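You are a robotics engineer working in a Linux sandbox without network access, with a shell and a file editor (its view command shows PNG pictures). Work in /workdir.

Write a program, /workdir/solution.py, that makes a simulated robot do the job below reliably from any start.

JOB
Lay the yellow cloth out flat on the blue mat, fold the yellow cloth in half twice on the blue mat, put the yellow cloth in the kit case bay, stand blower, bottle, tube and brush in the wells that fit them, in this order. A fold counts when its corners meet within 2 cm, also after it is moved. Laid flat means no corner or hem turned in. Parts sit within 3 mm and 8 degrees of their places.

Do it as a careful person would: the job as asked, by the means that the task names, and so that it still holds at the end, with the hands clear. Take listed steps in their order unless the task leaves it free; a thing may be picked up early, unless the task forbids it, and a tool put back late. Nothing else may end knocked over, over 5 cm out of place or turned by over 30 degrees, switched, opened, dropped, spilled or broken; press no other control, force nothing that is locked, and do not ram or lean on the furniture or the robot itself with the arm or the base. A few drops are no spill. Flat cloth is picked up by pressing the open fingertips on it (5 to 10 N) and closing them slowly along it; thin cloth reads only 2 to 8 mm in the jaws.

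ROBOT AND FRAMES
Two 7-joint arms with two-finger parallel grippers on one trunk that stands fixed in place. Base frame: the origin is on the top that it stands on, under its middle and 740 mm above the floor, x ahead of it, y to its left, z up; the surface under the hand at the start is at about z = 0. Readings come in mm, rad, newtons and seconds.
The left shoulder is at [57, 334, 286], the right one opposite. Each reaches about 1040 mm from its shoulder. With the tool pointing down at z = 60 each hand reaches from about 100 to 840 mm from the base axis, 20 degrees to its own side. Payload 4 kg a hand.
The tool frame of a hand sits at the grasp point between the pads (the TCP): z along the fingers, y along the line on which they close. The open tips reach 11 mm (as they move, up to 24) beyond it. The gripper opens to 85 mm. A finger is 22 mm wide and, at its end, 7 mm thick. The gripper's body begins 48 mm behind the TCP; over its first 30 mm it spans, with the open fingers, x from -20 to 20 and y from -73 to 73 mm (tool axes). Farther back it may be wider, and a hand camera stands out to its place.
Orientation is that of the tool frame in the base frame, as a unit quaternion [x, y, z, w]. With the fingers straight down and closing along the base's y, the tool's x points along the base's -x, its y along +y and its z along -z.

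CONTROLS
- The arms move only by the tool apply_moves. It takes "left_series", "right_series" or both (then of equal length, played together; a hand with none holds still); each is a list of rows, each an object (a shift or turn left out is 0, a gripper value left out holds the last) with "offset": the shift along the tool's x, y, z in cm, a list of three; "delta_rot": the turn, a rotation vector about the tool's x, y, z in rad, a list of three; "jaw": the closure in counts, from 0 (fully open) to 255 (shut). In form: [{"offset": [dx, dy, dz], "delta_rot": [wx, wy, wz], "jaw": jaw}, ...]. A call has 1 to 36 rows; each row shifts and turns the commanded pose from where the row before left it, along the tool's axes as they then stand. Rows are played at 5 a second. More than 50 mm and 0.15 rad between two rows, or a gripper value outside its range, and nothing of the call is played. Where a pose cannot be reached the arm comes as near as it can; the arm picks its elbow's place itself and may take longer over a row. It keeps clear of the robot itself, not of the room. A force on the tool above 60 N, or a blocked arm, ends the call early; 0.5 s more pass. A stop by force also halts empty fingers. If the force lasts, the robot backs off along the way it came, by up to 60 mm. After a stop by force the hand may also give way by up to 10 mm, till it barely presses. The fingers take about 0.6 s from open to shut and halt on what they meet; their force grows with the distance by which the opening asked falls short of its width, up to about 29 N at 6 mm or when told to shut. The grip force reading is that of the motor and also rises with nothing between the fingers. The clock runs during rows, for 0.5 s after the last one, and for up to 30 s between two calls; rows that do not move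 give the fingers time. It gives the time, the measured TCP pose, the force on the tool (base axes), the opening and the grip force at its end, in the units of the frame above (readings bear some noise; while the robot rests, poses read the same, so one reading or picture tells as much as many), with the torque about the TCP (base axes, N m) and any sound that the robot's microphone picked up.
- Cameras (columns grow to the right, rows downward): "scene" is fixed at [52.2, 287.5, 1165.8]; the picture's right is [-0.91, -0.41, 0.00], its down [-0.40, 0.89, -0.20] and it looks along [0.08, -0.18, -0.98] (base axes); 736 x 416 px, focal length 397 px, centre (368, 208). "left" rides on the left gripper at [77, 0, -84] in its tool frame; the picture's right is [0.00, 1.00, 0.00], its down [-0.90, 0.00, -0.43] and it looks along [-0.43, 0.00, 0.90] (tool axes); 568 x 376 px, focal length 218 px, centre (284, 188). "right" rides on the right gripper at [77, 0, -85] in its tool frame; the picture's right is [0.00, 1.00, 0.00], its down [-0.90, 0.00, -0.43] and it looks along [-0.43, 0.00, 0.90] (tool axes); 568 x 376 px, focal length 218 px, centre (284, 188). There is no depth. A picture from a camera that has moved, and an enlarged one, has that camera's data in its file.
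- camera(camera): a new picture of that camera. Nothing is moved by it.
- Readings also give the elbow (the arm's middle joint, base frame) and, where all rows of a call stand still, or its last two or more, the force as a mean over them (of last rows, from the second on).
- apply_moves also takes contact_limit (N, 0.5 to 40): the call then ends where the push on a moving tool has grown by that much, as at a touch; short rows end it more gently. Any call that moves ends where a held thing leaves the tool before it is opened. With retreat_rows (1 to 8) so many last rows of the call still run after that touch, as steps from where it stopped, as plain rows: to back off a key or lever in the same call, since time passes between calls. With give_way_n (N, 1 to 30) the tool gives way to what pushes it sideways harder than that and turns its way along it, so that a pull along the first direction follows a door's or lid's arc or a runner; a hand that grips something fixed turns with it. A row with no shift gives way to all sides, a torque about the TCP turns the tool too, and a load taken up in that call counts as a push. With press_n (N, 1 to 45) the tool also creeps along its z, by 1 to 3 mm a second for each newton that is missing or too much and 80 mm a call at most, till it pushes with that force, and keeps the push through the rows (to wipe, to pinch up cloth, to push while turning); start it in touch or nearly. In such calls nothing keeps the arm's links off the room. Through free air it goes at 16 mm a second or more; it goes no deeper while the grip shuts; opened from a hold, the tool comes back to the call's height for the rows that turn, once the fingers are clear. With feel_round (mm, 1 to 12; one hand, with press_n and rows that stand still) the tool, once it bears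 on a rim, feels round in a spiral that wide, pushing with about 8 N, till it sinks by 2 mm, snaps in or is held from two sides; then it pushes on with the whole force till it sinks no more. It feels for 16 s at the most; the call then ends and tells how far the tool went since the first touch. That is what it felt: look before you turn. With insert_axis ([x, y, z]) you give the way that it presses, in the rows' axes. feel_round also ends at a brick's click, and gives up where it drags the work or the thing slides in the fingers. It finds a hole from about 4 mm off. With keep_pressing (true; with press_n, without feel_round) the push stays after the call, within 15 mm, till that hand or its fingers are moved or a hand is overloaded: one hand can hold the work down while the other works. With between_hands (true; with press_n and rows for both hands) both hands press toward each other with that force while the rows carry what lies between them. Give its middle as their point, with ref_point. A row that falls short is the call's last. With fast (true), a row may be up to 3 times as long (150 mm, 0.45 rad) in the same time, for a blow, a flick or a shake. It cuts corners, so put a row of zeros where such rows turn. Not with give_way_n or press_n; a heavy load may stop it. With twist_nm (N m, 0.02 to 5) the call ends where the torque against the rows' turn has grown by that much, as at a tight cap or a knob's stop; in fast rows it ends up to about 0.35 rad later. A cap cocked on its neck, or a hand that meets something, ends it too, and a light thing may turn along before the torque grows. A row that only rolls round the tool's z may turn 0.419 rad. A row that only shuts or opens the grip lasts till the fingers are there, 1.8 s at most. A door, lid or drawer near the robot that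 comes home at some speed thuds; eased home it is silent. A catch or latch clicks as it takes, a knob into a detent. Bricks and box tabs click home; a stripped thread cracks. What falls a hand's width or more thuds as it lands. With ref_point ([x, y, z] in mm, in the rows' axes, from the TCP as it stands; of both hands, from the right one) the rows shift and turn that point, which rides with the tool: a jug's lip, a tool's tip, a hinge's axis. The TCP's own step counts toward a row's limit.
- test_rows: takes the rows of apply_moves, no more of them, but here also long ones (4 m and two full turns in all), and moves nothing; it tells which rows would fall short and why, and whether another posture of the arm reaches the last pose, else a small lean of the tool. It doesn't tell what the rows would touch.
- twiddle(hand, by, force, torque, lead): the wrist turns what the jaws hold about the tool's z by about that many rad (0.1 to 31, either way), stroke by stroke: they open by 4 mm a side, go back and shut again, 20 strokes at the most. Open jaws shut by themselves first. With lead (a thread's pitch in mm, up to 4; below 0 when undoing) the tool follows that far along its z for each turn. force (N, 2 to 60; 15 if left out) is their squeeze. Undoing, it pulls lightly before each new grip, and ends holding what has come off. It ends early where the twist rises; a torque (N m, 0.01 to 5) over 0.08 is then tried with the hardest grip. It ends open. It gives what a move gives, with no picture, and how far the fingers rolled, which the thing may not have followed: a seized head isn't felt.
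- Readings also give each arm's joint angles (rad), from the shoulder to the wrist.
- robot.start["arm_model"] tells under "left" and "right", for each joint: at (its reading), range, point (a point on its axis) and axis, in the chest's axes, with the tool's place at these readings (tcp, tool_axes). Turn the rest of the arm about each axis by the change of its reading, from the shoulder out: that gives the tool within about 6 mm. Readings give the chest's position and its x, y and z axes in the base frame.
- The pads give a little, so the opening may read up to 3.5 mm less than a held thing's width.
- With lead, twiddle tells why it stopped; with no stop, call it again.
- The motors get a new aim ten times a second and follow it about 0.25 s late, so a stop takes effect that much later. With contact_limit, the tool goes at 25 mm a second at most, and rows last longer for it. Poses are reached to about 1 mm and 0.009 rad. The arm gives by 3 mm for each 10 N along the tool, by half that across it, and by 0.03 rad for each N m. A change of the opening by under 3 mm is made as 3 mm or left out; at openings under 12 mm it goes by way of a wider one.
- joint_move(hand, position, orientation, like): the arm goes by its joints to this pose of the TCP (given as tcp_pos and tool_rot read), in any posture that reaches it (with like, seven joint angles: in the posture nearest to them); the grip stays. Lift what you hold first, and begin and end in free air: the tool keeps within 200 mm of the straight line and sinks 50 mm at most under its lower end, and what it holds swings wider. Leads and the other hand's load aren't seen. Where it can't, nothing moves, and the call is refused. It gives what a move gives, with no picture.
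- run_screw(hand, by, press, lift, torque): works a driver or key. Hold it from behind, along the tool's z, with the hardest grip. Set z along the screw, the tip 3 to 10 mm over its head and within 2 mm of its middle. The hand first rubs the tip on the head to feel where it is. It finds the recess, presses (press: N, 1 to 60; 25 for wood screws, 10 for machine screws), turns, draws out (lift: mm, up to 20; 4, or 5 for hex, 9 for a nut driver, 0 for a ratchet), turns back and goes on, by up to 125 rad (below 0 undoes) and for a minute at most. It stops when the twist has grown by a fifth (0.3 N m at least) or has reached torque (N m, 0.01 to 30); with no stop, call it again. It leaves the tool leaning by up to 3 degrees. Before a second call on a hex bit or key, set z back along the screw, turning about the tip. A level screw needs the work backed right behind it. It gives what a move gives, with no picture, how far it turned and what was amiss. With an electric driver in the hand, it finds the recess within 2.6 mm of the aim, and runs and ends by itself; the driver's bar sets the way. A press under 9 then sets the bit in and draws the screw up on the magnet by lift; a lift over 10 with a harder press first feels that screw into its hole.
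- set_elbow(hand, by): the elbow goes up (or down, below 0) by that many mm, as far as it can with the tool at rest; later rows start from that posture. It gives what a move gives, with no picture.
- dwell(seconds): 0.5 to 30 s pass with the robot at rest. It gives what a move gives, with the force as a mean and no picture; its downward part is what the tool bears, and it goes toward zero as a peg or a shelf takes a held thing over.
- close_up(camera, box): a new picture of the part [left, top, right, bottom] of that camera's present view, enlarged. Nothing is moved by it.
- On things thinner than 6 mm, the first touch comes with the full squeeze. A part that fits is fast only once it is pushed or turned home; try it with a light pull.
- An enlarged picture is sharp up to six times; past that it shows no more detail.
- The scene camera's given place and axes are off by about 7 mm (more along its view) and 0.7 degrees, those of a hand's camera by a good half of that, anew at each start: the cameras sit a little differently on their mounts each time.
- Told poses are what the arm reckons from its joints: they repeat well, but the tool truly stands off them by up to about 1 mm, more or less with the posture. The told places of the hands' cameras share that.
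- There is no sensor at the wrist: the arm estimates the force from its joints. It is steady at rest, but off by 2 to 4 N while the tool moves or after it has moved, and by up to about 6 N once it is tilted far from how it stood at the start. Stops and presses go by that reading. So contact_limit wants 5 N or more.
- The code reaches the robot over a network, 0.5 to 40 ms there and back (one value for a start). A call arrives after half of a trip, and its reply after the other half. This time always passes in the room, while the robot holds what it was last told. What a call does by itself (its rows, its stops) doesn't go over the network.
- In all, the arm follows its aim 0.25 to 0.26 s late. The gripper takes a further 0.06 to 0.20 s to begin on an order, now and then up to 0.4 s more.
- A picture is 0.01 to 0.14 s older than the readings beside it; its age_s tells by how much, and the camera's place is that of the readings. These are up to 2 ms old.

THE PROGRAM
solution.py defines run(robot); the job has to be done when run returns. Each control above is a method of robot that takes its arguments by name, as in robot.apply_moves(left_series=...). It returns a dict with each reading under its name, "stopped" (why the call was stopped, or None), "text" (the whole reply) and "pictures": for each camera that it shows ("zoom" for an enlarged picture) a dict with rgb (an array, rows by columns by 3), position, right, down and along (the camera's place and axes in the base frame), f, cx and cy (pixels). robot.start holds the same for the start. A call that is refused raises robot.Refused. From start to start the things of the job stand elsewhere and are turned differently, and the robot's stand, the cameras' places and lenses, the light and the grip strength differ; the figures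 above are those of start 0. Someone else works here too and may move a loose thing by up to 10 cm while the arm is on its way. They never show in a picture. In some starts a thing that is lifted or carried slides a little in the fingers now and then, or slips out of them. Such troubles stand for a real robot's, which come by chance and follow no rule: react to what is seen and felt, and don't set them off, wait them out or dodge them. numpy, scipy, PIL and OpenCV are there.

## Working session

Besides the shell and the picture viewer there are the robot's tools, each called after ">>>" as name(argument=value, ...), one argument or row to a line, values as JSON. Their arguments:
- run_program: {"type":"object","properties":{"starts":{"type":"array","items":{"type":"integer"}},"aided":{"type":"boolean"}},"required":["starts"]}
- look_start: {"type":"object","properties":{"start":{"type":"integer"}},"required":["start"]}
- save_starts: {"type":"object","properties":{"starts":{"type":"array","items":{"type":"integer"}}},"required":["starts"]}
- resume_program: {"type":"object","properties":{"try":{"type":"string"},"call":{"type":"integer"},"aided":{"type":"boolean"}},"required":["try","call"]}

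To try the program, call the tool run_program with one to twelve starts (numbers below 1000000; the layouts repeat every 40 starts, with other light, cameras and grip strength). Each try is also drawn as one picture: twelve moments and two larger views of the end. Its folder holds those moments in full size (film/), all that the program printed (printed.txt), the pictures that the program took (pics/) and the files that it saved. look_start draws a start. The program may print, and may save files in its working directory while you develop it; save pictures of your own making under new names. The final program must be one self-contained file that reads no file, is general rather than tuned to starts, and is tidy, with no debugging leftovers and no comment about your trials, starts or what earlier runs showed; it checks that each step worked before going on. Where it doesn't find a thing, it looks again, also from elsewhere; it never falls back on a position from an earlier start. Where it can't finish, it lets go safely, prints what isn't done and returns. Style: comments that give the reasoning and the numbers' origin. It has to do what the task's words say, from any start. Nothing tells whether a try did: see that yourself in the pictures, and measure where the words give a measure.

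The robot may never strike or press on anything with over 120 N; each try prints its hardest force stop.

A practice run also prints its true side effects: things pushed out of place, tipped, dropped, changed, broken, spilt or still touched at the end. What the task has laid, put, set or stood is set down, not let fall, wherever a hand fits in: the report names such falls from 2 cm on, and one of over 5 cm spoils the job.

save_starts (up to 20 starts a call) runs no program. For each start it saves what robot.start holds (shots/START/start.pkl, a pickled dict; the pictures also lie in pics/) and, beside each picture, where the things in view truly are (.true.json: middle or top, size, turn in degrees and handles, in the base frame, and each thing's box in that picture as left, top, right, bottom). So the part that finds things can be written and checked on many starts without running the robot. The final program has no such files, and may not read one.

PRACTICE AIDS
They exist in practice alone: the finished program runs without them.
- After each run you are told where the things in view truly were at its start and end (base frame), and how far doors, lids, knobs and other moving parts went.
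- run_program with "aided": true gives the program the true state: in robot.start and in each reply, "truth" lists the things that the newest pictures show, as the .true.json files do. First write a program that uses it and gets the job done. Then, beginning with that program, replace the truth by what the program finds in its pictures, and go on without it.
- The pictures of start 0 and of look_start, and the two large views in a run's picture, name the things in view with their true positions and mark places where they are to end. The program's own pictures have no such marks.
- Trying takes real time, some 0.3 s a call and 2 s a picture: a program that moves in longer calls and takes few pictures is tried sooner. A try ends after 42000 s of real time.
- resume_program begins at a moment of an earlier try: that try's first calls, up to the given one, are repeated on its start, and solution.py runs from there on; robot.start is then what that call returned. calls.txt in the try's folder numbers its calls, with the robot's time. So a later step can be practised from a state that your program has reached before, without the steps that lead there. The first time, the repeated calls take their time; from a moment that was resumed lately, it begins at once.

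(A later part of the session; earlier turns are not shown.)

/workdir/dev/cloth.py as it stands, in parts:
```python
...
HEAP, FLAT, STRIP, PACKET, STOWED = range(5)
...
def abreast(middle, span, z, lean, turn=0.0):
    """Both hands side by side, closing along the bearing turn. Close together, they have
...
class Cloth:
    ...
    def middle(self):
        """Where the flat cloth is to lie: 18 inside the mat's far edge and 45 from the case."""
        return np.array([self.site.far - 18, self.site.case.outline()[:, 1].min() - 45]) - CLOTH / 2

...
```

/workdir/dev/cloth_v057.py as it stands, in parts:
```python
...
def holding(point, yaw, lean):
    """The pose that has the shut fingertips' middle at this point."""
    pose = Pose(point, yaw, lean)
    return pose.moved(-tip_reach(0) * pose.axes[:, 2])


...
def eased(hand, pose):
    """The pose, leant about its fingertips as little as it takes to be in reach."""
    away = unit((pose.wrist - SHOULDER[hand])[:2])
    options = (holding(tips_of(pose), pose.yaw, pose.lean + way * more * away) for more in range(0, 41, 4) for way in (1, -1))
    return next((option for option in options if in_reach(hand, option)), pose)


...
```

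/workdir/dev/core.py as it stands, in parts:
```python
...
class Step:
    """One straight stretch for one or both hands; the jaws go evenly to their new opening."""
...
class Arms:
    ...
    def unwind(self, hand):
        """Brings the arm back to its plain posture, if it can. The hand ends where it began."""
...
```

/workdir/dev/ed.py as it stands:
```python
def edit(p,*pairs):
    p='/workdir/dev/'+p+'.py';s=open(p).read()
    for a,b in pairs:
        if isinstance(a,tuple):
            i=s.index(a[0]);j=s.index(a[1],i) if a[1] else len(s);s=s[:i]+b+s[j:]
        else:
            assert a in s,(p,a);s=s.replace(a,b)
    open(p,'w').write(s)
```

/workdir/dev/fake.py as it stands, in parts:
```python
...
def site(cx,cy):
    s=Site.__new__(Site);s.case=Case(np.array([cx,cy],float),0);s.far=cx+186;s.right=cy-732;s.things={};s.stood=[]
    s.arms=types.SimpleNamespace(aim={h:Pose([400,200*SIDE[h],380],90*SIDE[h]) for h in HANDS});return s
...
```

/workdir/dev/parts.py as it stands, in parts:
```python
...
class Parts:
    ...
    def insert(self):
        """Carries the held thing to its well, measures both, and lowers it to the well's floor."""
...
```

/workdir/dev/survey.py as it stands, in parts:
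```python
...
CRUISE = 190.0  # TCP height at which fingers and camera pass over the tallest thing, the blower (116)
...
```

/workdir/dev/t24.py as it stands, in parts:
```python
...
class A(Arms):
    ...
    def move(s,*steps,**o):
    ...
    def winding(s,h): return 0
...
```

```bash
cd /workdir/dev; cat > /tmp/p2.py <<'EOF'
import sys;sys.path.insert(0,'/workdir/dev')
from ed import edit
edit('cloth',
('''        if self.stage == FLAT:  # further to the left than this the forearms would meet
            outward, home = 90.0, np.array([self.middle[0], 26.0])''','''        if self.stage == FLAT:  # upright, or further to the left, the forearms would meet
            outward, home, lean = 90.0, np.array([self.middle[0], 26.0]), np.array([0.0, -8.0])'''),
('outward, home = 0.0, np.array([self.site.far - 16, 0.0])','outward, home, lean = 0.0, np.array([self.site.far - 16, 0.0]), np.zeros(2)'),
('span, hang + 25, 0, -share * outward) for share','span, hang + 25, share * lean, -share * outward)\n                    for share'),
('abreast(home - gone * ahead, span, z, 0, -outward)','abreast(home - gone * ahead, span, z, lean, -outward)'),
)
EOF
python3 /tmp/p2.py; python3 t24.py; cd ..; ./mk core vision survey outline hang cloth parts spy lib3 fold; for s in 2 23 25 27; do echo == $s; grep -E "STAGE|PRINT|spread|corner \[|sweep|snatch|level|  ! " runs/057_start$s/log.txt | sed 's/PRINT Trying again/T/; s/ top / t/; s/ open / o/' | cut -c1-120 | head -42; done | head -150
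```

```text
  F1 42 bad 0 gap 39 14 [215.  93. 340.] ez 8 |  T2 46 bad 0 gap 25 43 [ 433. -116.  190.] ez 4 |  stow 35 bad 0 gap 13 47 [541. -67.  73.] ez 0 |
  F1 42 bad 0 gap 41 14 [215.  93. 340.] ez 8 |  T2 46 bad 0 gap 25 43 [ 433. -116.  190.] ez 4 |   BAD ['right'] [445. 290.  42.] -270 [ 10. -11.] [  52.   74.    0.   28.  -16.   76. -138.]
  stow 36 bad 1 gap 13 32 [280. 293. 219.] ez 8 |
  F1 42 bad 0 gap 39 28 [165.  93. 340.] ez 12 |  T2 46 bad 0 gap 25 43 [ 383. -116.  190.] ez 0 |  stow 35 bad 0 gap 13 47 [491. -67.  73.] ez 0 |
  F1 42 bad 0 gap 40 28 [165.  93. 340.] ez 12 |  T2 46 bad 0 gap 25 43 [ 383. -116.  190.] ez 0 |  stow 36 bad 0 gap 13 25 [230. 293. 219.] ez 4 |
== 2
#97 107s STAGE 0 [[309,-126,13],[248,-37,10],[297,45,7],[269,-45,60]] t76 o0.2 
#97 107s corner [295,84,24] 30.0 [0,0] [40,130,132,211]
#129 182s snatch 282 3.2 37 [344,21,207] -62 2.2
#130 186s level 260 [1.9, 2.2]
#147 214s STAGE 0 [[221,-244,1],[292,-120,3],[204,122,12],[248,-101,2]] t37 o0.37 
#147 214s spread 285 faces 20 to 0
#169 247s STAGE 0 [[145,-121,1],[442,-142,1],[479,110,7],[234,127,3]] t23 o0.81 
#169 247s spread 291 faces -95 to 180
#177 268s    ! ['left hand out of reach, approached as far as the arm can: row 16 (row 16: joint 1 at its end (1 is at t
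#177 268s T: a move ended early: left hand out of reach, approached as far as the arm can: row 16 (row 16: joint 1 at it
#180 278s    ! ['left hand out of reach, approached as far as the arm can: row 16 (row 16: joint 1 at its end (1 is at t
#181 279s    ! ['left hand out of reach, approached as far as the arm can: row 1 (row 1: joint 1 at its end (1 is at the
#182 280s    ! ['left hand out of reach, approached as far as the arm can: row 6 (row 6: joint 1 at its end (1 is at the
#197 298s STAGE 0 [[332,74,8],[281,-7,8],[330,-94,1],[235,14,3]] t65 o0.21 
#197 298s corner [340,-61,24] 30.0 [0,0] [35,80,129,135]
#229 364s snatch 250 3.1 69 [391,15,245] -62 1.9
#230 368s level 226 [1.9, 1.9]
#245 387s STAGE 0 [[370,-185,1],[170,-144,1],[179,68,11],[386,80,2]] t26 o0.78 
#245 387s spread 275 faces -7 to 0
#267 419s STAGE 0 [[463,-145,1],[177,-131,18],[160,168,3],[426,126,1]] t18 o0.94 
#267 419s sweep right [458,168] 28
#282 435s STAGE 0 [[470,-138,1],[186,-120,18],[170,180,2],[445,130,1]] t18 o0.95 
#282 435s spread 296 faces -180 to 180
#286 439s spread 293 faces -92 to 180
#293 452s spread 260 faces 0 to 0
#311 469s STAGE 0 [[467,-151,2],[187,-118,11],[171,177,2],[446,121,1]] t12 o0.95 
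#311 469s sweep left [162,-125] 19
#314 477s sweep left [478,166] 34
#329 493s STAGE 0 [[490,-132,2],[187,-115,14],[189,192,1],[467,137,1]] t14 o0.97 
== 23
#83 80s STAGE 0 [[218,-89,1],[191,26,3],[254,118,15],[225,1,54]] t77 o0.21 
#83 80s corner [222,-63,24] 30.0 [0,0] [26,64,94,184]
#114 137s snatch 300 2.8 75 [385,0,195] -62 2.0
#115 141s level 276 [1.7, 2.0]
#130 162s STAGE 0 [[204,195,13],[190,-84,2],[479,-146,1],[177,-95,2]] t18 o0.52 
#130 162s corner [227,-84,24] 30.0 [0,0] [37,51,260,279]
#162 230s snatch 266 3.6 46 [351,15,224] -70 2.0
#163 234s level 244 [1.7, 2.0]
#180 264s STAGE 0 [[196,-121,1],[160,170,1],[440,245,10],[248,118,2]] t19 o0.48 
#180 264s corner [182,139,26] 30.0 [2,-12] [38,70,260,279]
#185 285s corner [204,-101,24] 40.0 [0,0] [22,223,274,419]
#214 331s snatch 247 2.6 106 [412,-13,261] -62 0.0
#218 365s snatch 295 4.1 26 [365,51,192] -62 2.6
#219 369s level 274 [2.3, 2.6]
#233 384s STAGE 0 [[186,223,19],[255,-35,1],[319,-180,1],[302,-12,1]] t28 o0.33 
#233 384s corner [270,-1,24] 30.0 [0,0] [33,37,186,239]
#261 426s T: the yellow cloth wasn't found
#283 468s STAGE 0 [[321,70,1],[365,-5,1],[341,57,18],[355,35,1]] t42 o0.19 MISS1 69 MISS2 87
#283 468s corner [331,-12,24] 30.0 [0,0] [34,52,69,82]
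#313 532s snatch 268 6.9 39 [371,33,221] -62 1.7
#314 536s level 246 [2.3, 1.7]
#328 550s STAGE 0 [[337,49,12],[264,131,14],[220,-113,19],[233,82,27]] t42 o0.17 
== 25
#83 83s STAGE 0 [[253,-35,7],[205,33,8],[295,193,1],[182,45,1]] t64 o0.18 
#83 83s corner [210,13,24] 30.0 [0,0] [21,43,64,200]
#114 156s snatch 299 5.1 93 [414,10,201] -50 2.4
#115 161s level 274 [3.2, 2.4]
#129 175s STAGE 0 [[160,136,1],[374,83,12],[252,-115,5],[329,132,1]] t35 o0.34 
#129 175s spread 237 faces 178 to 180
#138 192s spread 201 faces -40 to 0
#159 227s STAGE 0 [[195,134,1],[506,146,6],[499,-128,3],[350,97,6]] t28 o0.54 
#159 227s corner [222,116,24] 30.0 [0,0] [32,130,286,369]
#188 305s snatch 285 2.2 58 [349,2,206] -62 4.0
#189 309s level 263 [1.9, 4.0]
#203 324s STAGE 0 [[241,178,14],[258,-82,9],[373,-194,1],[300,-82,6]] t32 o0.34 
#203 324s corner [328,-154,24] 30.0 [0,0] [60,77,101,343]
#209 341s    ! ['stopped in row 8 (left hand): the held thing left the tool; the commanded pose is now the measured one'
#209 341s T: a move ended early: stopped in row 8 (left hand): the held thing left the tool; the commanded pose is now t
#224 360s STAGE 0 [[205,85,1],[297,-202,4],[363,-68,1],[292,-176,7]] t45 o0.32 
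#224 360s spread 196 faces -157 to 180
#231 374s corner [298,-160,24] 30.0 [0,0] [35,44,112,257]
#261 437s snatch 249 7.7 30 [368,48,238] -62 7.2
#262 441s level 229 [2.9, 7.2]
#276 455s STAGE 0 [[447,240,1],[191,118,11],[198,-95,1],[203,158,1]] t28 o0.42 
#276 455s corner [212,-75,24] 30.0 [0,0] [24,194,233,393]
#308 530s snatch 318 4.6 69 [379,3,175] -62 2.4
#309 535s level 295 [1.9, 2.4]
#323 549s STAGE 0 [[344,-170,9],[310,-24,4],[186,184,1],[404,94,1]] t22 o0.64 
== 27
#95 99s STAGE 0 [[284,-142,11],[298,-39,2],[394,61,1],[298,-46,42]] t61 o0.2 
#95 99s corner [286,-75,24] 30.0 [0,0] [31,37,67,173]
#126 170s snatch 276 4.8 55 [384,27,215] -62 1.9
#127 175s level 254 [2.8, 1.9]
#142 192s STAGE 0 [[161,57,7],[277,-128,2],[343,-191,1],[216,-7,18]] t37 o0.45 
#142 192s spread 230 faces 179 to 180
#150 211s spread 151 faces -102 to 180
#171 248s STAGE 0 [[548,123,1],[324,75,3],[207,-80,1],[515,-72,1]] t31 o0.69 
#171 248s spread 304 faces -89 to 180
#178 262s spread 156 faces 178 to 180
#188 285s spread 150 faces -2 to 0
#197 304s corner [491,127,24] 30.0 [0,0] [71,162,202,336]
#230 380s snatch 280 4.6 96 [381,-26,222] -62 1.9
#231 384s level 254 [1.6, 1.9]
#246 407s STAGE 0 [[258,171,1],[397,51,1],[336,-222,1],[332,-123,5]] t25 o0.61 
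#246 407s spread 293 faces 177 to 180
#254 422s spread 276 faces -17 to 0
#275 452s STAGE 0 [[211,189,1],[509,143,1],[505,-142,3],[196,-117,2]] t15 o0.94 
#275 452s sweep right [506,167] 14
#290 468s STAGE 0 [[223,194,1],[535,174,1],[525,-127,3],[217,-105,2]] t9 o0.96 
#290 468s spread 306 faces -94 to 180
#297 482s spread 303 faces -95 to 180
#317 507s STAGE 0 [[232,194,1],[539,158,1],[524,-129,1],[219,-109,1]] t10 o0.95 
```

```bash
cd /workdir; awk '/^#169 /,/^#197 /' runs/057_start2/log.txt | cut -c1-260 | head -24; awk '/^#233 /,/^#283 /' runs/057_start23/log.txt | cut -c1-200; cat dev/hang.py; ls runs/057_start23 | head -30; sed -n '170,180p' runs/057_start2/calls.txt | cut -c1-200
```

```text
#169 247s look o03
#169 247s sides [[243,290],[309,295]] 14.5 1 0.826 -6
#169 247s STAGE 0 [[145,-121,1],[442,-142,1],[479,110,7],[234,127,3]] top 23 open 0.81 
#169 247s spread 291 faces -95 to 180
#172 252s way 18 [(175, 0), (-5, 0), (90, -3), (-90, -7)]
#173 252s shift [-2,-1] 0.99
#174 252s shift [4,-1] 0.94
#175 256s pinch [1.5, 1.9]
#177 268s    ! ['left hand out of reach, approached as far as the arm can: row 16 (row 16: joint 1 at its end (1 is at the shoulder); short by 19.0 mm and 0.0 rad)']
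#177 268s PRINT Trying again: a move ended early: left hand out of reach, approached as far as the arm can: row 16 (row 16: joint 1 at its end (1 is at the shoulder); short by 19.0 mm and 0.0 rad)
#180 278s    ! ['left hand out of reach, approached as far as the arm can: row 16 (row 16: joint 1 at its end (1 is at the shoulder); short by 26.0 mm and 0.0 rad)']
#181 279s    ! ['left hand out of reach, approached as far as the arm can: row 1 (row 1: joint 1 at its end (1 is at the shoulder); short by 22.0 mm and 0.017 rad)']
#182 280s    ! ['left hand out of reach, approached as far as the arm can: row 6 (row 6: joint 1 at its end (1 is at the shoulder); short by 14.0 mm and 0.017 rad)']
#184 284s unwind left 121
#197 298s look o04
#233 384s look o04
#233 384s sides [[179,52],[336,407]] 25.7 3 0.322 -204
#233 384s STAGE 0 [[186,223,19],[255,-35,1],[319,-180,1],[302,-12,1]] top 28 open 0.33 
#233 384s corner [270,-1,24] 30.0 [0,0] [33,37,186,239]
#233 384s unwind right 45
#237 395s pinch [2.0]
#261 426s PRINT Trying again: the yellow cloth wasn't found
#269 447s unwind left 76
#274 457s unwind left 134
#283 468s look o05
# ---------------------------------------------------------------- the hanging cloth


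def turned(points, angle):
    """Points turned about the upright through the origin."""
    return np.asarray(points) @ Rotation.from_euler("z", angle, degrees=True).as_matrix().T


@dataclass(frozen=True, eq=False)
class Tip:
    """A corner or a fold's end that juts out of the hanging cloth. seen is about the number of views
    whose outlines bend there; facing is the bearing in which it juts."""
    point: np.ndarray
    seen: float
    facing: float

    @property
    def distance(self):
        return float(np.linalg.norm(self.point))

    @property
    def promise(self):
        """A tip about one side's length from the grip lies on a hem near the next corner. One that
        juts out far hangs alone; near the axis two corners often hang together like a shut book."""
        return min(self.seen, 5) + np.linalg.norm(self.point[:2]) / 25 - abs(self.distance - 290) / 22


class Drape:
    """The hanging cloth, from side views at several turns of the holding hand. Its points count
    from the grip, and stand as they do at yaw 0."""
    LOW, HIGH = np.array([-150.0, -450.0]), np.array([150.0, -110.0])  # of the upright plane that a view is drawn on

    def __init__(self, grip, views):
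        self.eye, self.across, self.outside, self.bends = {}, {}, {}, {}
        for yaw, view in views.items():
            self.eye[yaw] = turned(view.position - grip, -yaw)
            self.across[yaw] = unit(np.cross(UP, self.eye[yaw]))
            plane = grip + turned(self.from_plane(yaw, grid(self.LOW, self.HIGH, 1.0)), yaw)
            mask, line = largest_patch(view.sample(view.colours["deep yellow"], plane))
            self.outside[yaw] = ndimage.distance_transform_edt(view.shows(plane) & ~mask)
            # The outline also bends where the picture's border cuts it.
            bends, inside = line[sharp_bends(line)], ndimage.binary_erosion(view.shows(plane), iterations=12)
            self.bends[yaw] = self.LOW + bends[inside[tuple(bends.astype(int).T)]]

    def from_plane(self, yaw, spots):
        return spots[..., :1] * self.across[yaw] + spots[..., 1:] * UP

    def on_plane(self, yaw, points):
        eye = self.eye[yaw]
        rays, normal = points - eye, unit(eye * [1, 1, 0])
        return (eye - rays * (eye @ normal) / (rays @ normal)[..., None]) @ np.array([self.across[yaw], UP]).T

    def misses(self, points):
        """In how many views these points lie off the cloth; 4 mm are allowed for its swaying."""
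        gaps = [ndimage.map_coordinates(outside, (self.on_plane(yaw, points) - self.LOW).T, order=1, mode="nearest")
                for yaw, outside in self.outside.items()]
        return np.clip((np.array(gaps) - 4) / 8, 0, 1).sum(axis=0)

    def facing(self, point):
        """Away from the cloth that hangs just above this point."""
        near = grid((-36, -36), (37, 37), 3.0).reshape(-1, 2)
        near = near[np.linalg.norm(near, axis=1) < 36]
        weights = np.exp(-2 * self.misses(point + at_height(near, 20)))
        return bearing(-weights @ near)

    @cached_property
    def tips(self):
        """Each bend of an outline is followed along its line of sight to where most other views bend too."""
        found = []
        for yaw, bends in self.bends.items():
            for spot in self.from_plane(yaw, bends):
                points = spot + np.arange(-90, 91, 2)[:, None] * unit(spot - self.eye[yaw])
                seen = sum(np.exp(-(cdist(self.on_plane(other, points), self.bends[other]).min(axis=1) / 9) ** 2)
                           for other in self.bends if len(self.bends[other])) - self.misses(points)
                found.append((seen.max(), points[np.argmax(seen)]))
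        tips = []
        for seen, point in sorted(found, key=lambda pair: -pair[0]):
            if seen > 1.5 and all(np.linalg.norm(point - tip.point) > 25 for tip in tips):
                tips.append(Tip(point, float(seen), self.facing(point)))
        return tips
calls.txt
film
film.png
hold056.jpg
hold068.jpg
log.txt
o00.pkl
o00.png
o01.pkl
o01.png
o02.pkl
o02.png
o03.pkl
o03.png
o04.pkl
o04.png
o05.pkl
o05.png
o06.pkl
o06.png
pics
printed.txt
scan0.pkl
scan1.pkl
scan2.pkl
scan3.pkl
scan4.pkl
solution.py
170 247.4 s test_rows
171 251.8 s apply_moves
172 251.9 s test_rows
173 251.9 s close_up
174 251.9 s close_up
175 256.2 s apply_moves
176 264.1 s apply_moves
177 268.1 s apply_moves
178 270.6 s apply_moves
179 274.1 s apply_moves
180 277.9 s apply_moves
```

```bash
cd /workdir/dev; cat > /tmp/p3.py <<'EOF'
import sys;sys.path.insert(0,'/workdir/dev')
from ed import edit
edit('cloth',
('''                arms.move(Step({hand: eased(hand, holding(point, yaw, (0, 0)))}, speed=130))
''','''                step = Step({hand: eased(hand, holding(point, yaw, (0, 0)))}, speed=130)
                if arms.move(step) and arms.winding(hand) > 30 and arms.aim[hand].pos[2] > CRUISE:
                    arms.unwind(hand)
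                    arms.move(step)
'''))
edit('fold',('(480 if c.stage==0 else 700)','(390 if c.stage==0 else 600)'))
EOF
python3 /tmp/p3.py; cd ..; ./mk core vision survey outline hang cloth parts spy lib3 fold
```

```text
(no output)
```

>>> run_program(
  starts=[0,40,20,60,21,61,26,66,14,18,19,16],
  aided=true,
)

```text
start 0: the program ran to its end; ended at 487 s after 339 calls; force stops 0; side effects: none; picture: runs/058_start0/film.png
truly, at the start (base frame, mm): yellow cloth middle [319.0, 46.0, 21.0], its own corners [[385.0, -47.0, 1.0], [312.0, 16.0, 10.0], [334.0, 154.0, 1.0], [312.0, -10.0, 38.0]], 19% lying open; blue mat top [235.0, 60.0, 0.0], turned 90.0 degrees; kit case bay top [377.0, 360.0, 4.0], turned 90.0 degrees; air blower middle [400.0, -134.0, 58.0], turned 28.0 degrees; lens fluid bottle middle [97.0, -131.0, 40.0], turned -44.0 degrees; swab tube middle [237.0, -161.0, 40.0], turned 1.0 degrees; lens brush middle [224.0, -102.0, 37.0], turned 115.0 degrees; kit case middle [345.0, 360.0, 14.0], turned 90.0 degrees
truly, at the end (base frame, mm): yellow cloth middle [300.0, 12.0, 4.0], its own corners [[294.0, -99.0, 8.0], [366.0, -183.0, 2.0], [479.0, 105.0, 12.0], [237.0, 188.0, 14.0]], 73% lying open; blue mat top [235.0, 60.0, 0.0], turned 90.0 degrees; kit case bay top [377.0, 360.0, 4.0], turned 90.0 degrees; air blower middle [400.0, -277.0, 58.0], turned 27.0 degrees; lens fluid bottle middle [478.0, -278.0, 40.0], turned -105.0 degrees; swab tube middle [301.0, -276.0, 40.0], turned 1.0 degrees; lens brush middle [335.0, -326.0, 37.0], turned 115.0 degrees; kit case middle [345.0, 360.0, 14.0], turned 90.0 degrees
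truly, parts that move: brown shipping box lid flap turns from 90 (shut) to 0 (open) degrees: 0 at the start, 0 to 0 on the way, 0 at the end; brown shipping box lid turns from 90 (shut) to 0 (open) degrees: 0 at the start, 0 to 0 on the way, 0 at the end; brown shipping box right lid wing turns from 90 (shut) to 0 (open) degrees: 0 at the start, 0 to 0 on the way, 0 at the end; brown shipping box left lid wing turns from 90 (shut) to 0 (open) degrees: 0 at the start, 0 to 0 on the way, 0 at the end
stop 487s stages 001200 troubles 0

start 40: the program ran to its end; ended at 503 s after 367 calls; force stops 0; side effects: none; picture: runs/058_start40/film.png
truly, at the start (base frame, mm): yellow cloth middle [319.0, 46.0, 21.0], its own corners [[385.0, -47.0, 1.0], [312.0, 16.0, 10.0], [334.0, 154.0, 1.0], [312.0, -10.0, 38.0]], 19% lying open; blue mat top [235.0, 60.0, 0.0], turned 90.0 degrees; kit case bay top [377.0, 360.0, 4.0], turned 90.0 degrees; air blower middle [400.0, -134.0, 58.0], turned 28.0 degrees; lens fluid bottle middle [97.0, -131.0, 40.0], turned -44.0 degrees; swab tube middle [237.0, -161.0, 40.0], turned 1.0 degrees; lens brush middle [224.0, -102.0, 37.0], turned 115.0 degrees; kit case middle [345.0, 360.0, 14.0], turned 90.0 degrees
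truly, at the end (base frame, mm): yellow cloth middle [385.0, 347.0, 8.0], its own corners [[444.0, 434.0, 5.0], [454.0, 420.0, 9.0], [447.0, 437.0, 10.0], [443.0, 433.0, 21.0]], 26% lying open; blue mat top [235.0, 60.0, 0.0], turned 90.0 degrees; kit case bay top [377.0, 360.0, 4.0], turned 90.0 degrees; air blower middle [401.0, -277.0, 58.0], turned 27.0 degrees; lens fluid bottle middle [479.0, -260.0, 40.0], turned -74.0 degrees; swab tube middle [304.0, -277.0, 40.0], turned 1.0 degrees; lens brush middle [335.0, -325.0, 37.0], turned 115.0 degrees; kit case middle [345.0, 360.0, 14.0], turned 90.0 degrees
truly, parts that move: brown shipping box lid flap turns from 90 (shut) to 0 (open) degrees: 0 at the start, 0 to 0 on the way, 0 at the end; brown shipping box lid turns from 90 (shut) to 0 (open) degrees: 0 at the start, 0 to 0 on the way, 0 at the end; brown shipping box right lid wing turns from 90 (shut) to 0 (open) degrees: 0 at the start, 0 to 0 on the way, 0 at the end; brown shipping box left lid wing turns from 90 (shut) to 0 (open) degrees: 0 at the start, 0 to 0 on the way, 0 at the end
ok 503s stages 00101234 troubles 1

start 20: the program ran to its end; ended at 422 s after 301 calls; force stops 0; side effects: none; picture: runs/058_start20/film.png
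truly, at the start (base frame, mm): yellow cloth middle [283.0, 7.0, 20.0], its own corners [[276.0, -119.0, 11.0], [251.0, -23.0, 7.0], [356.0, 127.0, 3.0], [249.0, -24.0, 64.0]], 21% lying open; blue mat top [235.0, 60.0, 0.0], turned 90.0 degrees; kit case bay top [377.0, 360.0, 4.0], turned 90.0 degrees; air blower middle [337.0, -204.0, 58.0], turned 3.0 degrees; lens fluid bottle middle [212.0, -262.0, 40.0], turned -123.0 degrees; swab tube middle [339.0, -299.0, 40.0], turned -65.0 degrees; lens brush middle [266.0, -268.0, 37.0], turned 57.0 degrees; kit case middle [345.0, 360.0, 14.0], turned 90.0 degrees
truly, at the end (base frame, mm): yellow cloth middle [286.0, 47.0, 5.0], its own corners [[363.0, 129.0, 2.0], [351.0, 121.0, 15.0], [357.0, 116.0, 4.0], [381.0, 96.0, 3.0]], 26% lying open; blue mat top [235.0, 60.0, 0.0], turned 90.0 degrees; kit case bay top [377.0, 360.0, 4.0], turned 90.0 degrees; air blower middle [417.0, -276.0, 58.0], turned 3.0 degrees; lens fluid bottle middle [212.0, -262.0, 40.0], turned -123.0 degrees; swab tube middle [339.0, -299.0, 40.0], turned -65.0 degrees; lens brush middle [266.0, -268.0, 37.0], turned 57.0 degrees; kit case middle [345.0, 360.0, 14.0], turned 90.0 degrees
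truly, parts that move: brown shipping box lid flap turns from 90 (shut) to 0 (open) degrees: 0 at the start, 0 to 0 on the way, 0 at the end; brown shipping box lid turns from 90 (shut) to 0 (open) degrees: 0 at the start, 0 to 0 on the way, 0 at the end; brown shipping box right lid wing turns from 90 (shut) to 0 (open) degrees: 0 at the start, 0 to 0 on the way, 0 at the end; brown shipping box left lid wing turns from 90 (shut) to 0 (open) degrees: 0 at the start, 0 to 0 on the way, 0 at the end
stop 422s stages 00001200 troubles 0

start 60: the program ran to its end; ended at 401 s after 264 calls; force stops 0; side effects: none; picture: runs/058_start60/film.png
truly, at the start (base frame, mm): yellow cloth middle [283.0, 7.0, 20.0], its own corners [[276.0, -119.0, 11.0], [251.0, -23.0, 7.0], [356.0, 127.0, 3.0], [249.0, -24.0, 64.0]], 21% lying open; blue mat top [235.0, 60.0, 0.0], turned 90.0 degrees; kit case bay top [377.0, 360.0, 4.0], turned 90.0 degrees; air blower middle [337.0, -204.0, 58.0], turned 3.0 degrees; lens fluid bottle middle [212.0, -262.0, 40.0], turned -123.0 degrees; swab tube middle [339.0, -299.0, 40.0], turned -65.0 degrees; lens brush middle [266.0, -268.0, 37.0], turned 57.0 degrees; kit case middle [345.0, 360.0, 14.0], turned 90.0 degrees
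truly, at the end (base frame, mm): yellow cloth middle [256.0, 54.0, 4.0], its own corners [[317.0, -103.0, 1.0], [339.0, -82.0, 7.0], [326.0, 144.0, 7.0], [307.0, 148.0, 3.0]], 44% lying open; blue mat top [235.0, 60.0, 0.0], turned 90.0 degrees; kit case bay top [377.0, 360.0, 4.0], turned 90.0 degrees; air blower middle [416.0, -277.0, 58.0], turned 3.0 degrees; lens fluid bottle middle [212.0, -262.0, 40.0], turned -123.0 degrees; swab tube middle [339.0, -299.0, 40.0], turned -65.0 degrees; lens brush middle [266.0, -268.0, 37.0], turned 57.0 degrees; kit case middle [345.0, 360.0, 14.0], turned 90.0 degrees
truly, parts that move: brown shipping box lid flap turns from 90 (shut) to 0 (open) degrees: 0 at the start, 0 to 0 on the way, 0 at the end; brown shipping box lid turns from 90 (shut) to 0 (open) degrees: 0 at the start, 0 to 0 on the way, 0 at the end; brown shipping box right lid wing turns from 90 (shut) to 0 (open) degrees: 0 at the start, 0 to 0 on the way, 0 at the end; brown shipping box left lid wing turns from 90 (shut) to 0 (open) degrees: 0 at the start, 0 to 0 on the way, 0 at the end
stop 401s stages 00100 troubles 0

start 21: the program ran to its end; ended at 391 s after 234 calls; force stops 0; side effects: none; picture: runs/058_start21/film.png
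truly, at the start (base frame, mm): yellow cloth middle [268.0, -26.0, 21.0], its own corners [[314.0, -126.0, 2.0], [256.0, -54.0, 1.0], [304.0, 77.0, 2.0], [241.0, -87.0, 33.0]], 19% lying open; blue mat top [235.0, -40.0, 0.0], turned 90.0 degrees; kit case bay top [377.0, 260.0, 4.0], turned 90.0 degrees; air blower middle [319.0, -237.0, 58.0], turned -129.0 degrees; lens fluid bottle middle [469.0, -228.0, 40.0], turned 7.0 degrees; swab tube middle [407.0, -295.0, 40.0], turned -19.0 degrees; lens brush middle [143.0, -298.0, 37.0], turned 91.0 degrees; kit case middle [345.0, 260.0, 14.0], turned 90.0 degrees
truly, at the end (base frame, mm): yellow cloth middle [357.0, -19.0, 2.0], its own corners [[519.0, 136.0, 1.0], [500.0, -177.0, 2.0], [235.0, -126.0, 1.0], [261.0, 12.0, 1.0]], 87% lying open; blue mat top [235.0, -40.0, 0.0], turned 90.0 degrees; kit case bay top [377.0, 260.0, 4.0], turned 90.0 degrees; air blower middle [319.0, -376.0, 58.0], turned -129.0 degrees; lens fluid bottle middle [399.0, -360.0, 40.0], turned 37.0 degrees; swab tube middle [401.0, -426.0, 40.0], turned -19.0 degrees; lens brush middle [448.0, -378.0, 37.0], turned 151.0 degrees; kit case middle [345.0, 260.0, 14.0], turned 90.0 degrees
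truly, parts that move: brown shipping box lid flap turns from 90 (shut) to 0 (open) degrees: 0 at the start, 0 to 0 on the way, 0 at the end; brown shipping box lid turns from 90 (shut) to 0 (open) degrees: 0 at the start, 0 to 0 on the way, 0 at the end; brown shipping box right lid wing turns from 90 (shut) to 0 (open) degrees: 0 at the start, 0 to 0 on the way, 0 at the end; brown shipping box left lid wing turns from 90 (shut) to 0 (open) degrees: 0 at the start, 0 to 0 on the way, 0 at the end
stop 391s stages 0000 troubles 0

start 61: the program ran to its end; ended at 418 s after 272 calls; force stops 0; side effects: none; picture: runs/058_start61/film.png
truly, at the start (base frame, mm): yellow cloth middle [268.0, -26.0, 21.0], its own corners [[314.0, -126.0, 2.0], [256.0, -53.0, 1.0], [304.0, 77.0, 2.0], [241.0, -87.0, 33.0]], 19% lying open; blue mat top [235.0, -40.0, 0.0], turned 90.0 degrees; kit case bay top [377.0, 260.0, 4.0], turned 90.0 degrees; air blower middle [319.0, -237.0, 58.0], turned -129.0 degrees; lens fluid bottle middle [469.0, -228.0, 40.0], turned 7.0 degrees; swab tube middle [407.0, -295.0, 40.0], turned -19.0 degrees; lens brush middle [143.0, -298.0, 37.0], turned 91.0 degrees
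truly, at the end (base frame, mm): yellow cloth middle [363.0, -60.0, 1.0], its own corners [[220.0, 96.0, 1.0], [520.0, 94.0, 2.0], [516.0, -219.0, 1.0], [219.0, -210.0, 1.0]], 97% lying open; blue mat top [235.0, -40.0, 0.0], turned 90.0 degrees; kit case bay top [377.0, 260.0, 4.0], turned 90.0 degrees; air blower middle [322.0, -378.0, 58.0], turned -130.0 degrees; lens fluid bottle middle [385.0, -426.0, 40.0], turned 7.0 degrees; swab tube middle [481.0, -410.0, 40.0], turned -19.0 degrees; lens brush middle [433.0, -378.0, 37.0], turned 152.0 degrees; kit case middle [345.0, 260.0, 14.0], turned 90.0 degrees
truly, parts that move: brown shipping box lid flap turns from 90 (shut) to 0 (open) degrees: 0 at the start, 0 to 0 on the way, 0 at the end; brown shipping box lid turns from 90 (shut) to 0 (open) degrees: 0 at the start, 0 to 0 on the way, 0 at the end; brown shipping box right lid wing turns from 90 (shut) to 0 (open) degrees: 0 at the start, 0 to 0 on the way, 0 at the end; brown shipping box left lid wing turns from 90 (shut) to 0 (open) degrees: 0 at the start, 0 to 0 on the way, 0 at the end
stop 418s stages 000000 troubles 0

start 26: the program ran to its end; ended at 467 s after 288 calls; force stops 0; side effects: none; picture: runs/058_start26/film.png
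truly, at the start (base frame, mm): yellow cloth middle [216.0, 67.0, 19.0], its own corners [[256.0, -53.0, 2.0], [205.0, 16.0, 10.0], [239.0, 218.0, 1.0], [156.0, 17.0, 1.0]], 26% lying open; kit case bay top [377.0, 360.0, 4.0], turned 90.0 degrees; air blower middle [145.0, -74.0, 58.0], turned 93.0 degrees; lens fluid bottle middle [437.0, -289.0, 40.0], turned -2.0 degrees; swab tube middle [402.0, -96.0, 40.0], turned 62.0 degrees; lens brush middle [404.0, -241.0, 37.0], turned 123.0 degrees; kit case middle [345.0, 360.0, 14.0], turned 90.0 degrees
truly, at the end (base frame, mm): yellow cloth middle [261.0, 67.0, 10.0], its own corners [[227.0, -79.0, 26.0], [390.0, 149.0, 1.0], [248.0, -12.0, 4.0], [367.0, 92.0, 1.0]], 28% lying open; blue mat top [235.0, 60.0, 0.0], turned 90.0 degrees; kit case bay top [377.0, 360.0, 4.0], turned 90.0 degrees; air blower middle [303.0, -275.0, 58.0], turned 62.0 degrees; lens fluid bottle middle [437.0, -289.0, 40.0], turned -2.0 degrees; swab tube middle [369.0, -323.0, 40.0], turned 62.0 degrees; lens brush middle [404.0, -241.0, 37.0], turned 123.0 degrees; kit case middle [345.0, 360.0, 14.0], turned 90.0 degrees
truly, parts that move: brown shipping box lid flap turns from 90 (shut) to 0 (open) degrees: 0 at the start, 0 to 0 on the way, 0 at the end; brown shipping box lid turns from 90 (shut) to 0 (open) degrees: 0 at the start, 0 to 0 on the way, 0 at the end; brown shipping box right lid wing turns from 90 (shut) to 0 (open) degrees: 0 at the start, 0 to 0 on the way, 0 at the end; brown shipping box left lid wing turns from 90 (shut) to 0 (open) degrees: 0 at the start, 0 to 0 on the way, 0 at the end
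stop 467s stages 00000 troubles 1

start 66: the program ran to its end; ended at 395 s after 274 calls; force stops 0; side effects: none; picture: runs/058_start66/film.png
truly, at the start (base frame, mm): yellow cloth middle [216.0, 67.0, 19.0], its own corners [[256.0, -53.0, 2.0], [205.0, 16.0, 10.0], [239.0, 218.0, 1.0], [156.0, 17.0, 1.0]], 26% lying open; kit case bay top [377.0, 360.0, 4.0], turned 90.0 degrees; air blower middle [145.0, -74.0, 58.0], turned 93.0 degrees; lens fluid bottle middle [437.0, -289.0, 40.0], turned -2.0 degrees; swab tube middle [402.0, -96.0, 40.0], turned 62.0 degrees; lens brush middle [404.0, -241.0, 37.0], turned 123.0 degrees; kit case middle [345.0, 360.0, 14.0], turned 90.0 degrees
truly, at the end (base frame, mm): yellow cloth middle [366.0, 27.0, 3.0], its own corners [[248.0, 99.0, 1.0], [224.0, 134.0, 1.0], [518.0, 126.0, 11.0], [542.0, 3.0, 1.0]], 61% lying open; blue mat top [235.0, 60.0, 0.0], turned 90.0 degrees; kit case bay top [377.0, 360.0, 4.0], turned 90.0 degrees; air blower middle [304.0, -276.0, 58.0], turned 63.0 degrees; lens fluid bottle middle [437.0, -289.0, 40.0], turned -2.0 degrees; swab tube middle [368.0, -324.0, 40.0], turned 62.0 degrees; lens brush middle [404.0, -241.0, 37.0], turned 123.0 degrees; kit case middle [345.0, 360.0, 14.0], turned 90.0 degrees
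truly, parts that move: brown shipping box lid flap turns from 90 (shut) to 0 (open) degrees: 0 at the start, 0 to 0 on the way, 0 at the end; brown shipping box lid turns from 90 (shut) to 0 (open) degrees: 0 at the start, 0 to 0 on the way, 0 at the end; brown shipping box right lid wing turns from 90 (shut) to 0 (open) degrees: 0 at the start, 0 to 0 on the way, 0 at the end; brown shipping box left lid wing turns from 90 (shut) to 0 (open) degrees: 0 at the start, 0 to 0 on the way, 0 at the end
stop 394s stages 0001100 troubles 1

start 14: the program ran to its end; ended at 454 s after 285 calls; force stops 0; side effects: none; picture: runs/058_start14/film.png
truly, at the start (base frame, mm): yellow cloth middle [241.0, 30.0, 20.0], its own corners [[245.0, -88.0, 1.0], [227.0, 0.0, 11.0], [276.0, 157.0, 1.0], [225.0, 10.0, 47.0]], 19% lying open; blue mat top [235.0, 60.0, 0.0], turned 90.0 degrees; kit case bay top [377.0, 360.0, 4.0], turned 90.0 degrees; air blower middle [390.0, -135.0, 58.0], turned 34.0 degrees; lens fluid bottle middle [441.0, -220.0, 40.0], turned 33.0 degrees; swab tube middle [324.0, -277.0, 40.0], turned 137.0 degrees; lens brush middle [232.0, -165.0, 37.0], turned 56.0 degrees; kit case middle [345.0, 360.0, 14.0], turned 90.0 degrees
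truly, at the end (base frame, mm): yellow cloth middle [286.0, 33.0, 6.0], its own corners [[183.0, 168.0, 5.0], [278.0, -58.0, 1.0], [383.0, -157.0, 3.0], [411.0, 110.0, 35.0]], 64% lying open; blue mat top [235.0, 60.0, 0.0], turned 90.0 degrees; kit case bay top [377.0, 360.0, 4.0], turned 90.0 degrees; air blower middle [480.0, -293.0, 58.0], turned 33.0 degrees; lens fluid bottle middle [400.0, -276.0, 40.0], turned 63.0 degrees; swab tube middle [324.0, -277.0, 40.0], turned 137.0 degrees; lens brush middle [255.0, -277.0, 37.0], turned 56.0 degrees; kit case middle [345.0, 360.0, 14.0], turned 90.0 degrees
truly, parts that move: brown shipping box lid flap turns from 90 (shut) to 0 (open) degrees: 0 at the start, 0 to 0 on the way, 0 at the end; brown shipping box lid turns from 90 (shut) to 0 (open) degrees: 0 at the start, 0 to 0 on the way, 0 at the end; brown shipping box right lid wing turns from 90 (shut) to 0 (open) degrees: 0 at the start, 0 to 0 on the way, 0 at the end; brown shipping box left lid wing turns from 90 (shut) to 0 (open) degrees: 0 at the start, 0 to 0 on the way, 0 at the end
stop 454s stages 00000 troubles 0

start 18: the program ran to its end; ended at 449 s after 309 calls; force stops 0; side effects: none; picture: runs/058_start18/film.png
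truly, at the start (base frame, mm): yellow cloth middle [199.0, 33.0, 16.0], its own corners [[263.0, -73.0, 18.0], [191.0, -13.0, 6.0], [246.0, 148.0, 3.0], [133.0, -23.0, 1.0]], 27% lying open; blue mat top [185.0, 60.0, 0.0], turned 90.0 degrees; kit case bay top [327.0, 360.0, 4.0], turned 90.0 degrees; air blower middle [220.0, -304.0, 58.0], turned -134.0 degrees; lens fluid bottle middle [309.0, -195.0, 40.0], turned 100.0 degrees; swab tube middle [293.0, -273.0, 40.0], turned 168.0 degrees; lens brush middle [365.0, -194.0, 37.0], turned 74.0 degrees; kit case middle [295.0, 360.0, 14.0], turned 90.0 degrees
truly, at the end (base frame, mm): yellow cloth middle [392.0, 20.0, 5.0], its own corners [[471.0, 67.0, 1.0], [443.0, 114.0, 2.0], [454.0, 108.0, 1.0], [458.0, 88.0, 3.0]], 29% lying open; blue mat top [185.0, 60.0, 0.0], turned 90.0 degrees; kit case bay top [327.0, 360.0, 4.0], turned 90.0 degrees; air blower middle [220.0, -304.0, 58.0], turned -134.0 degrees; lens fluid bottle middle [369.0, -276.0, 40.0], turned 103.0 degrees; swab tube middle [293.0, -273.0, 40.0], turned 168.0 degrees; lens brush middle [432.0, -276.0, 37.0], turned 104.0 degrees
truly, parts that move: brown shipping box lid flap turns from 90 (shut) to 0 (open) degrees: 0 at the start, 0 to 0 on the way, 0 at the end; brown shipping box lid turns from 90 (shut) to 0 (open) degrees: 0 at the start, 0 to 0 on the way, 0 at the end; brown shipping box right lid wing turns from 90 (shut) to 0 (open) degrees: 0 at the start, 0 to 0 on the way, 0 at the end; brown shipping box left lid wing turns from 90 (shut) to 0 (open) degrees: 0 at the start, 0 to 0 on the way, 0 at the end
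stop 449s stages 000120 troubles 0

start 19: the program ran to its end; ended at 501 s after 359 calls; force stops 0; side effects: none; picture: runs/058_start19/film.png
truly, at the start (base frame, mm): yellow cloth middle [232.0, 46.0, 17.0], its own corners [[283.0, -97.0, 1.0], [231.0, 4.0, 1.0], [234.0, 138.0, 1.0], [238.0, 13.0, 49.0]], 24% lying open; blue mat top [235.0, 60.0, 0.0], turned 90.0 degrees; kit case bay top [377.0, 360.0, 4.0], turned 90.0 degrees; air blower middle [385.0, -205.0, 58.0], turned -162.0 degrees; lens fluid bottle middle [161.0, -302.0, 40.0], turned -24.0 degrees; swab tube middle [178.0, -149.0, 40.0], turned -163.0 degrees; lens brush middle [298.0, -253.0, 37.0], turned 70.0 degrees; kit case middle [345.0, 360.0, 14.0], turned 90.0 degrees
truly, at the end (base frame, mm): yellow cloth middle [381.0, 360.0, 8.0], its own corners [[453.0, 435.0, 5.0], [450.0, 443.0, 13.0], [450.0, 441.0, 6.0], [454.0, 425.0, 8.0]], 26% lying open; blue mat top [235.0, 60.0, 0.0], turned 90.0 degrees; kit case bay top [377.0, 360.0, 4.0], turned 90.0 degrees; air blower middle [384.0, -276.0, 58.0], turned -162.0 degrees; lens fluid bottle middle [161.0, -302.0, 40.0], turned -24.0 degrees; swab tube middle [464.0, -276.0, 40.0], turned 167.0 degrees; lens brush middle [298.0, -253.0, 37.0], turned 70.0 degrees; kit case middle [345.0, 360.0, 14.0], turned 90.0 degrees
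truly, parts that move: brown shipping box lid flap turns from 90 (shut) to 0 (open) degrees: 0 at the start, 0 to 0 on the way, 0 at the end; brown shipping box lid turns from 90 (shut) to 0 (open) degrees: 0 at the start, 0 to 0 on the way, 0 at the end; brown shipping box right lid wing turns from 90 (shut) to 0 (open) degrees: 0 at the start, 0 to 0 on the way, 0 at the end; brown shipping box left lid wing turns from 90 (shut) to 0 (open) degrees: 0 at the start, 0 to 0 on the way, 0 at the end; brown shipping box left back ear turns from 90 (shut) to 0 (open) degrees: 0 at the start, 0 to 0 on the way, 0 at the end; brown shipping box back wall turns from 90 (shut) to 0 (open) degrees: -0 at the start, -0 to -0 on the way, -0 at the end
ok 501s stages 00011234 troubles 1

start 16: the program ran to its end; ended at 499 s after 348 calls; force stops 0; side effects: none; picture: runs/058_start16/film.png
truly, at the start (base frame, mm): yellow cloth middle [251.0, -16.0, 21.0], its own corners [[243.0, -154.0, 3.0], [222.0, -57.0, 10.0], [270.0, 33.0, 6.0], [230.0, -71.0, 47.0]], 19% lying open; blue mat top [235.0, 60.0, 0.0], turned 90.0 degrees; kit case bay top [377.0, 360.0, 4.0], turned 90.0 degrees; air blower middle [405.0, -76.0, 58.0], turned -61.0 degrees; lens fluid bottle middle [302.0, -304.0, 40.0], turned 122.0 degrees; swab tube middle [462.0, -177.0, 40.0], turned 152.0 degrees; lens brush middle [226.0, -180.0, 37.0], turned 61.0 degrees; kit case middle [345.0, 360.0, 14.0], turned 90.0 degrees
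truly, at the end (base frame, mm): yellow cloth middle [298.0, 51.0, 17.0], its own corners [[321.0, 41.0, 1.0], [280.0, 54.0, 1.0], [362.0, 22.0, 1.0], [343.0, 2.0, 4.0]], 20% lying open; blue mat top [235.0, 60.0, 0.0], turned 90.0 degrees; kit case bay top [377.0, 360.0, 4.0], turned 90.0 degrees; air blower middle [400.0, -276.0, 58.0], turned -61.0 degrees; lens fluid bottle middle [302.0, -304.0, 40.0], turned 122.0 degrees; swab tube middle [448.0, -325.0, 40.0], turned 152.0 degrees; lens brush middle [479.0, -276.0, 37.0], turned 62.0 degrees; kit case middle [345.0, 360.0, 14.0], turned 90.0 degrees
truly, parts that move: brown shipping box lid flap turns from 90 (shut) to 0 (open) degrees: 0 at the start, 0 to 0 on the way, 0 at the end; brown shipping box lid turns from 90 (shut) to 0 (open) degrees: 0 at the start, 0 to 0 on the way, 0 at the end; brown shipping box right lid wing turns from 90 (shut) to 0 (open) degrees: 0 at the start, 0 to 0 on the way, 0 at the end; brown shipping box left lid wing turns from 90 (shut) to 0 (open) degrees: 0 at the start, 0 to 0 on the way, 0 at the end
stop 499s stages 0001200 troubles 1
```

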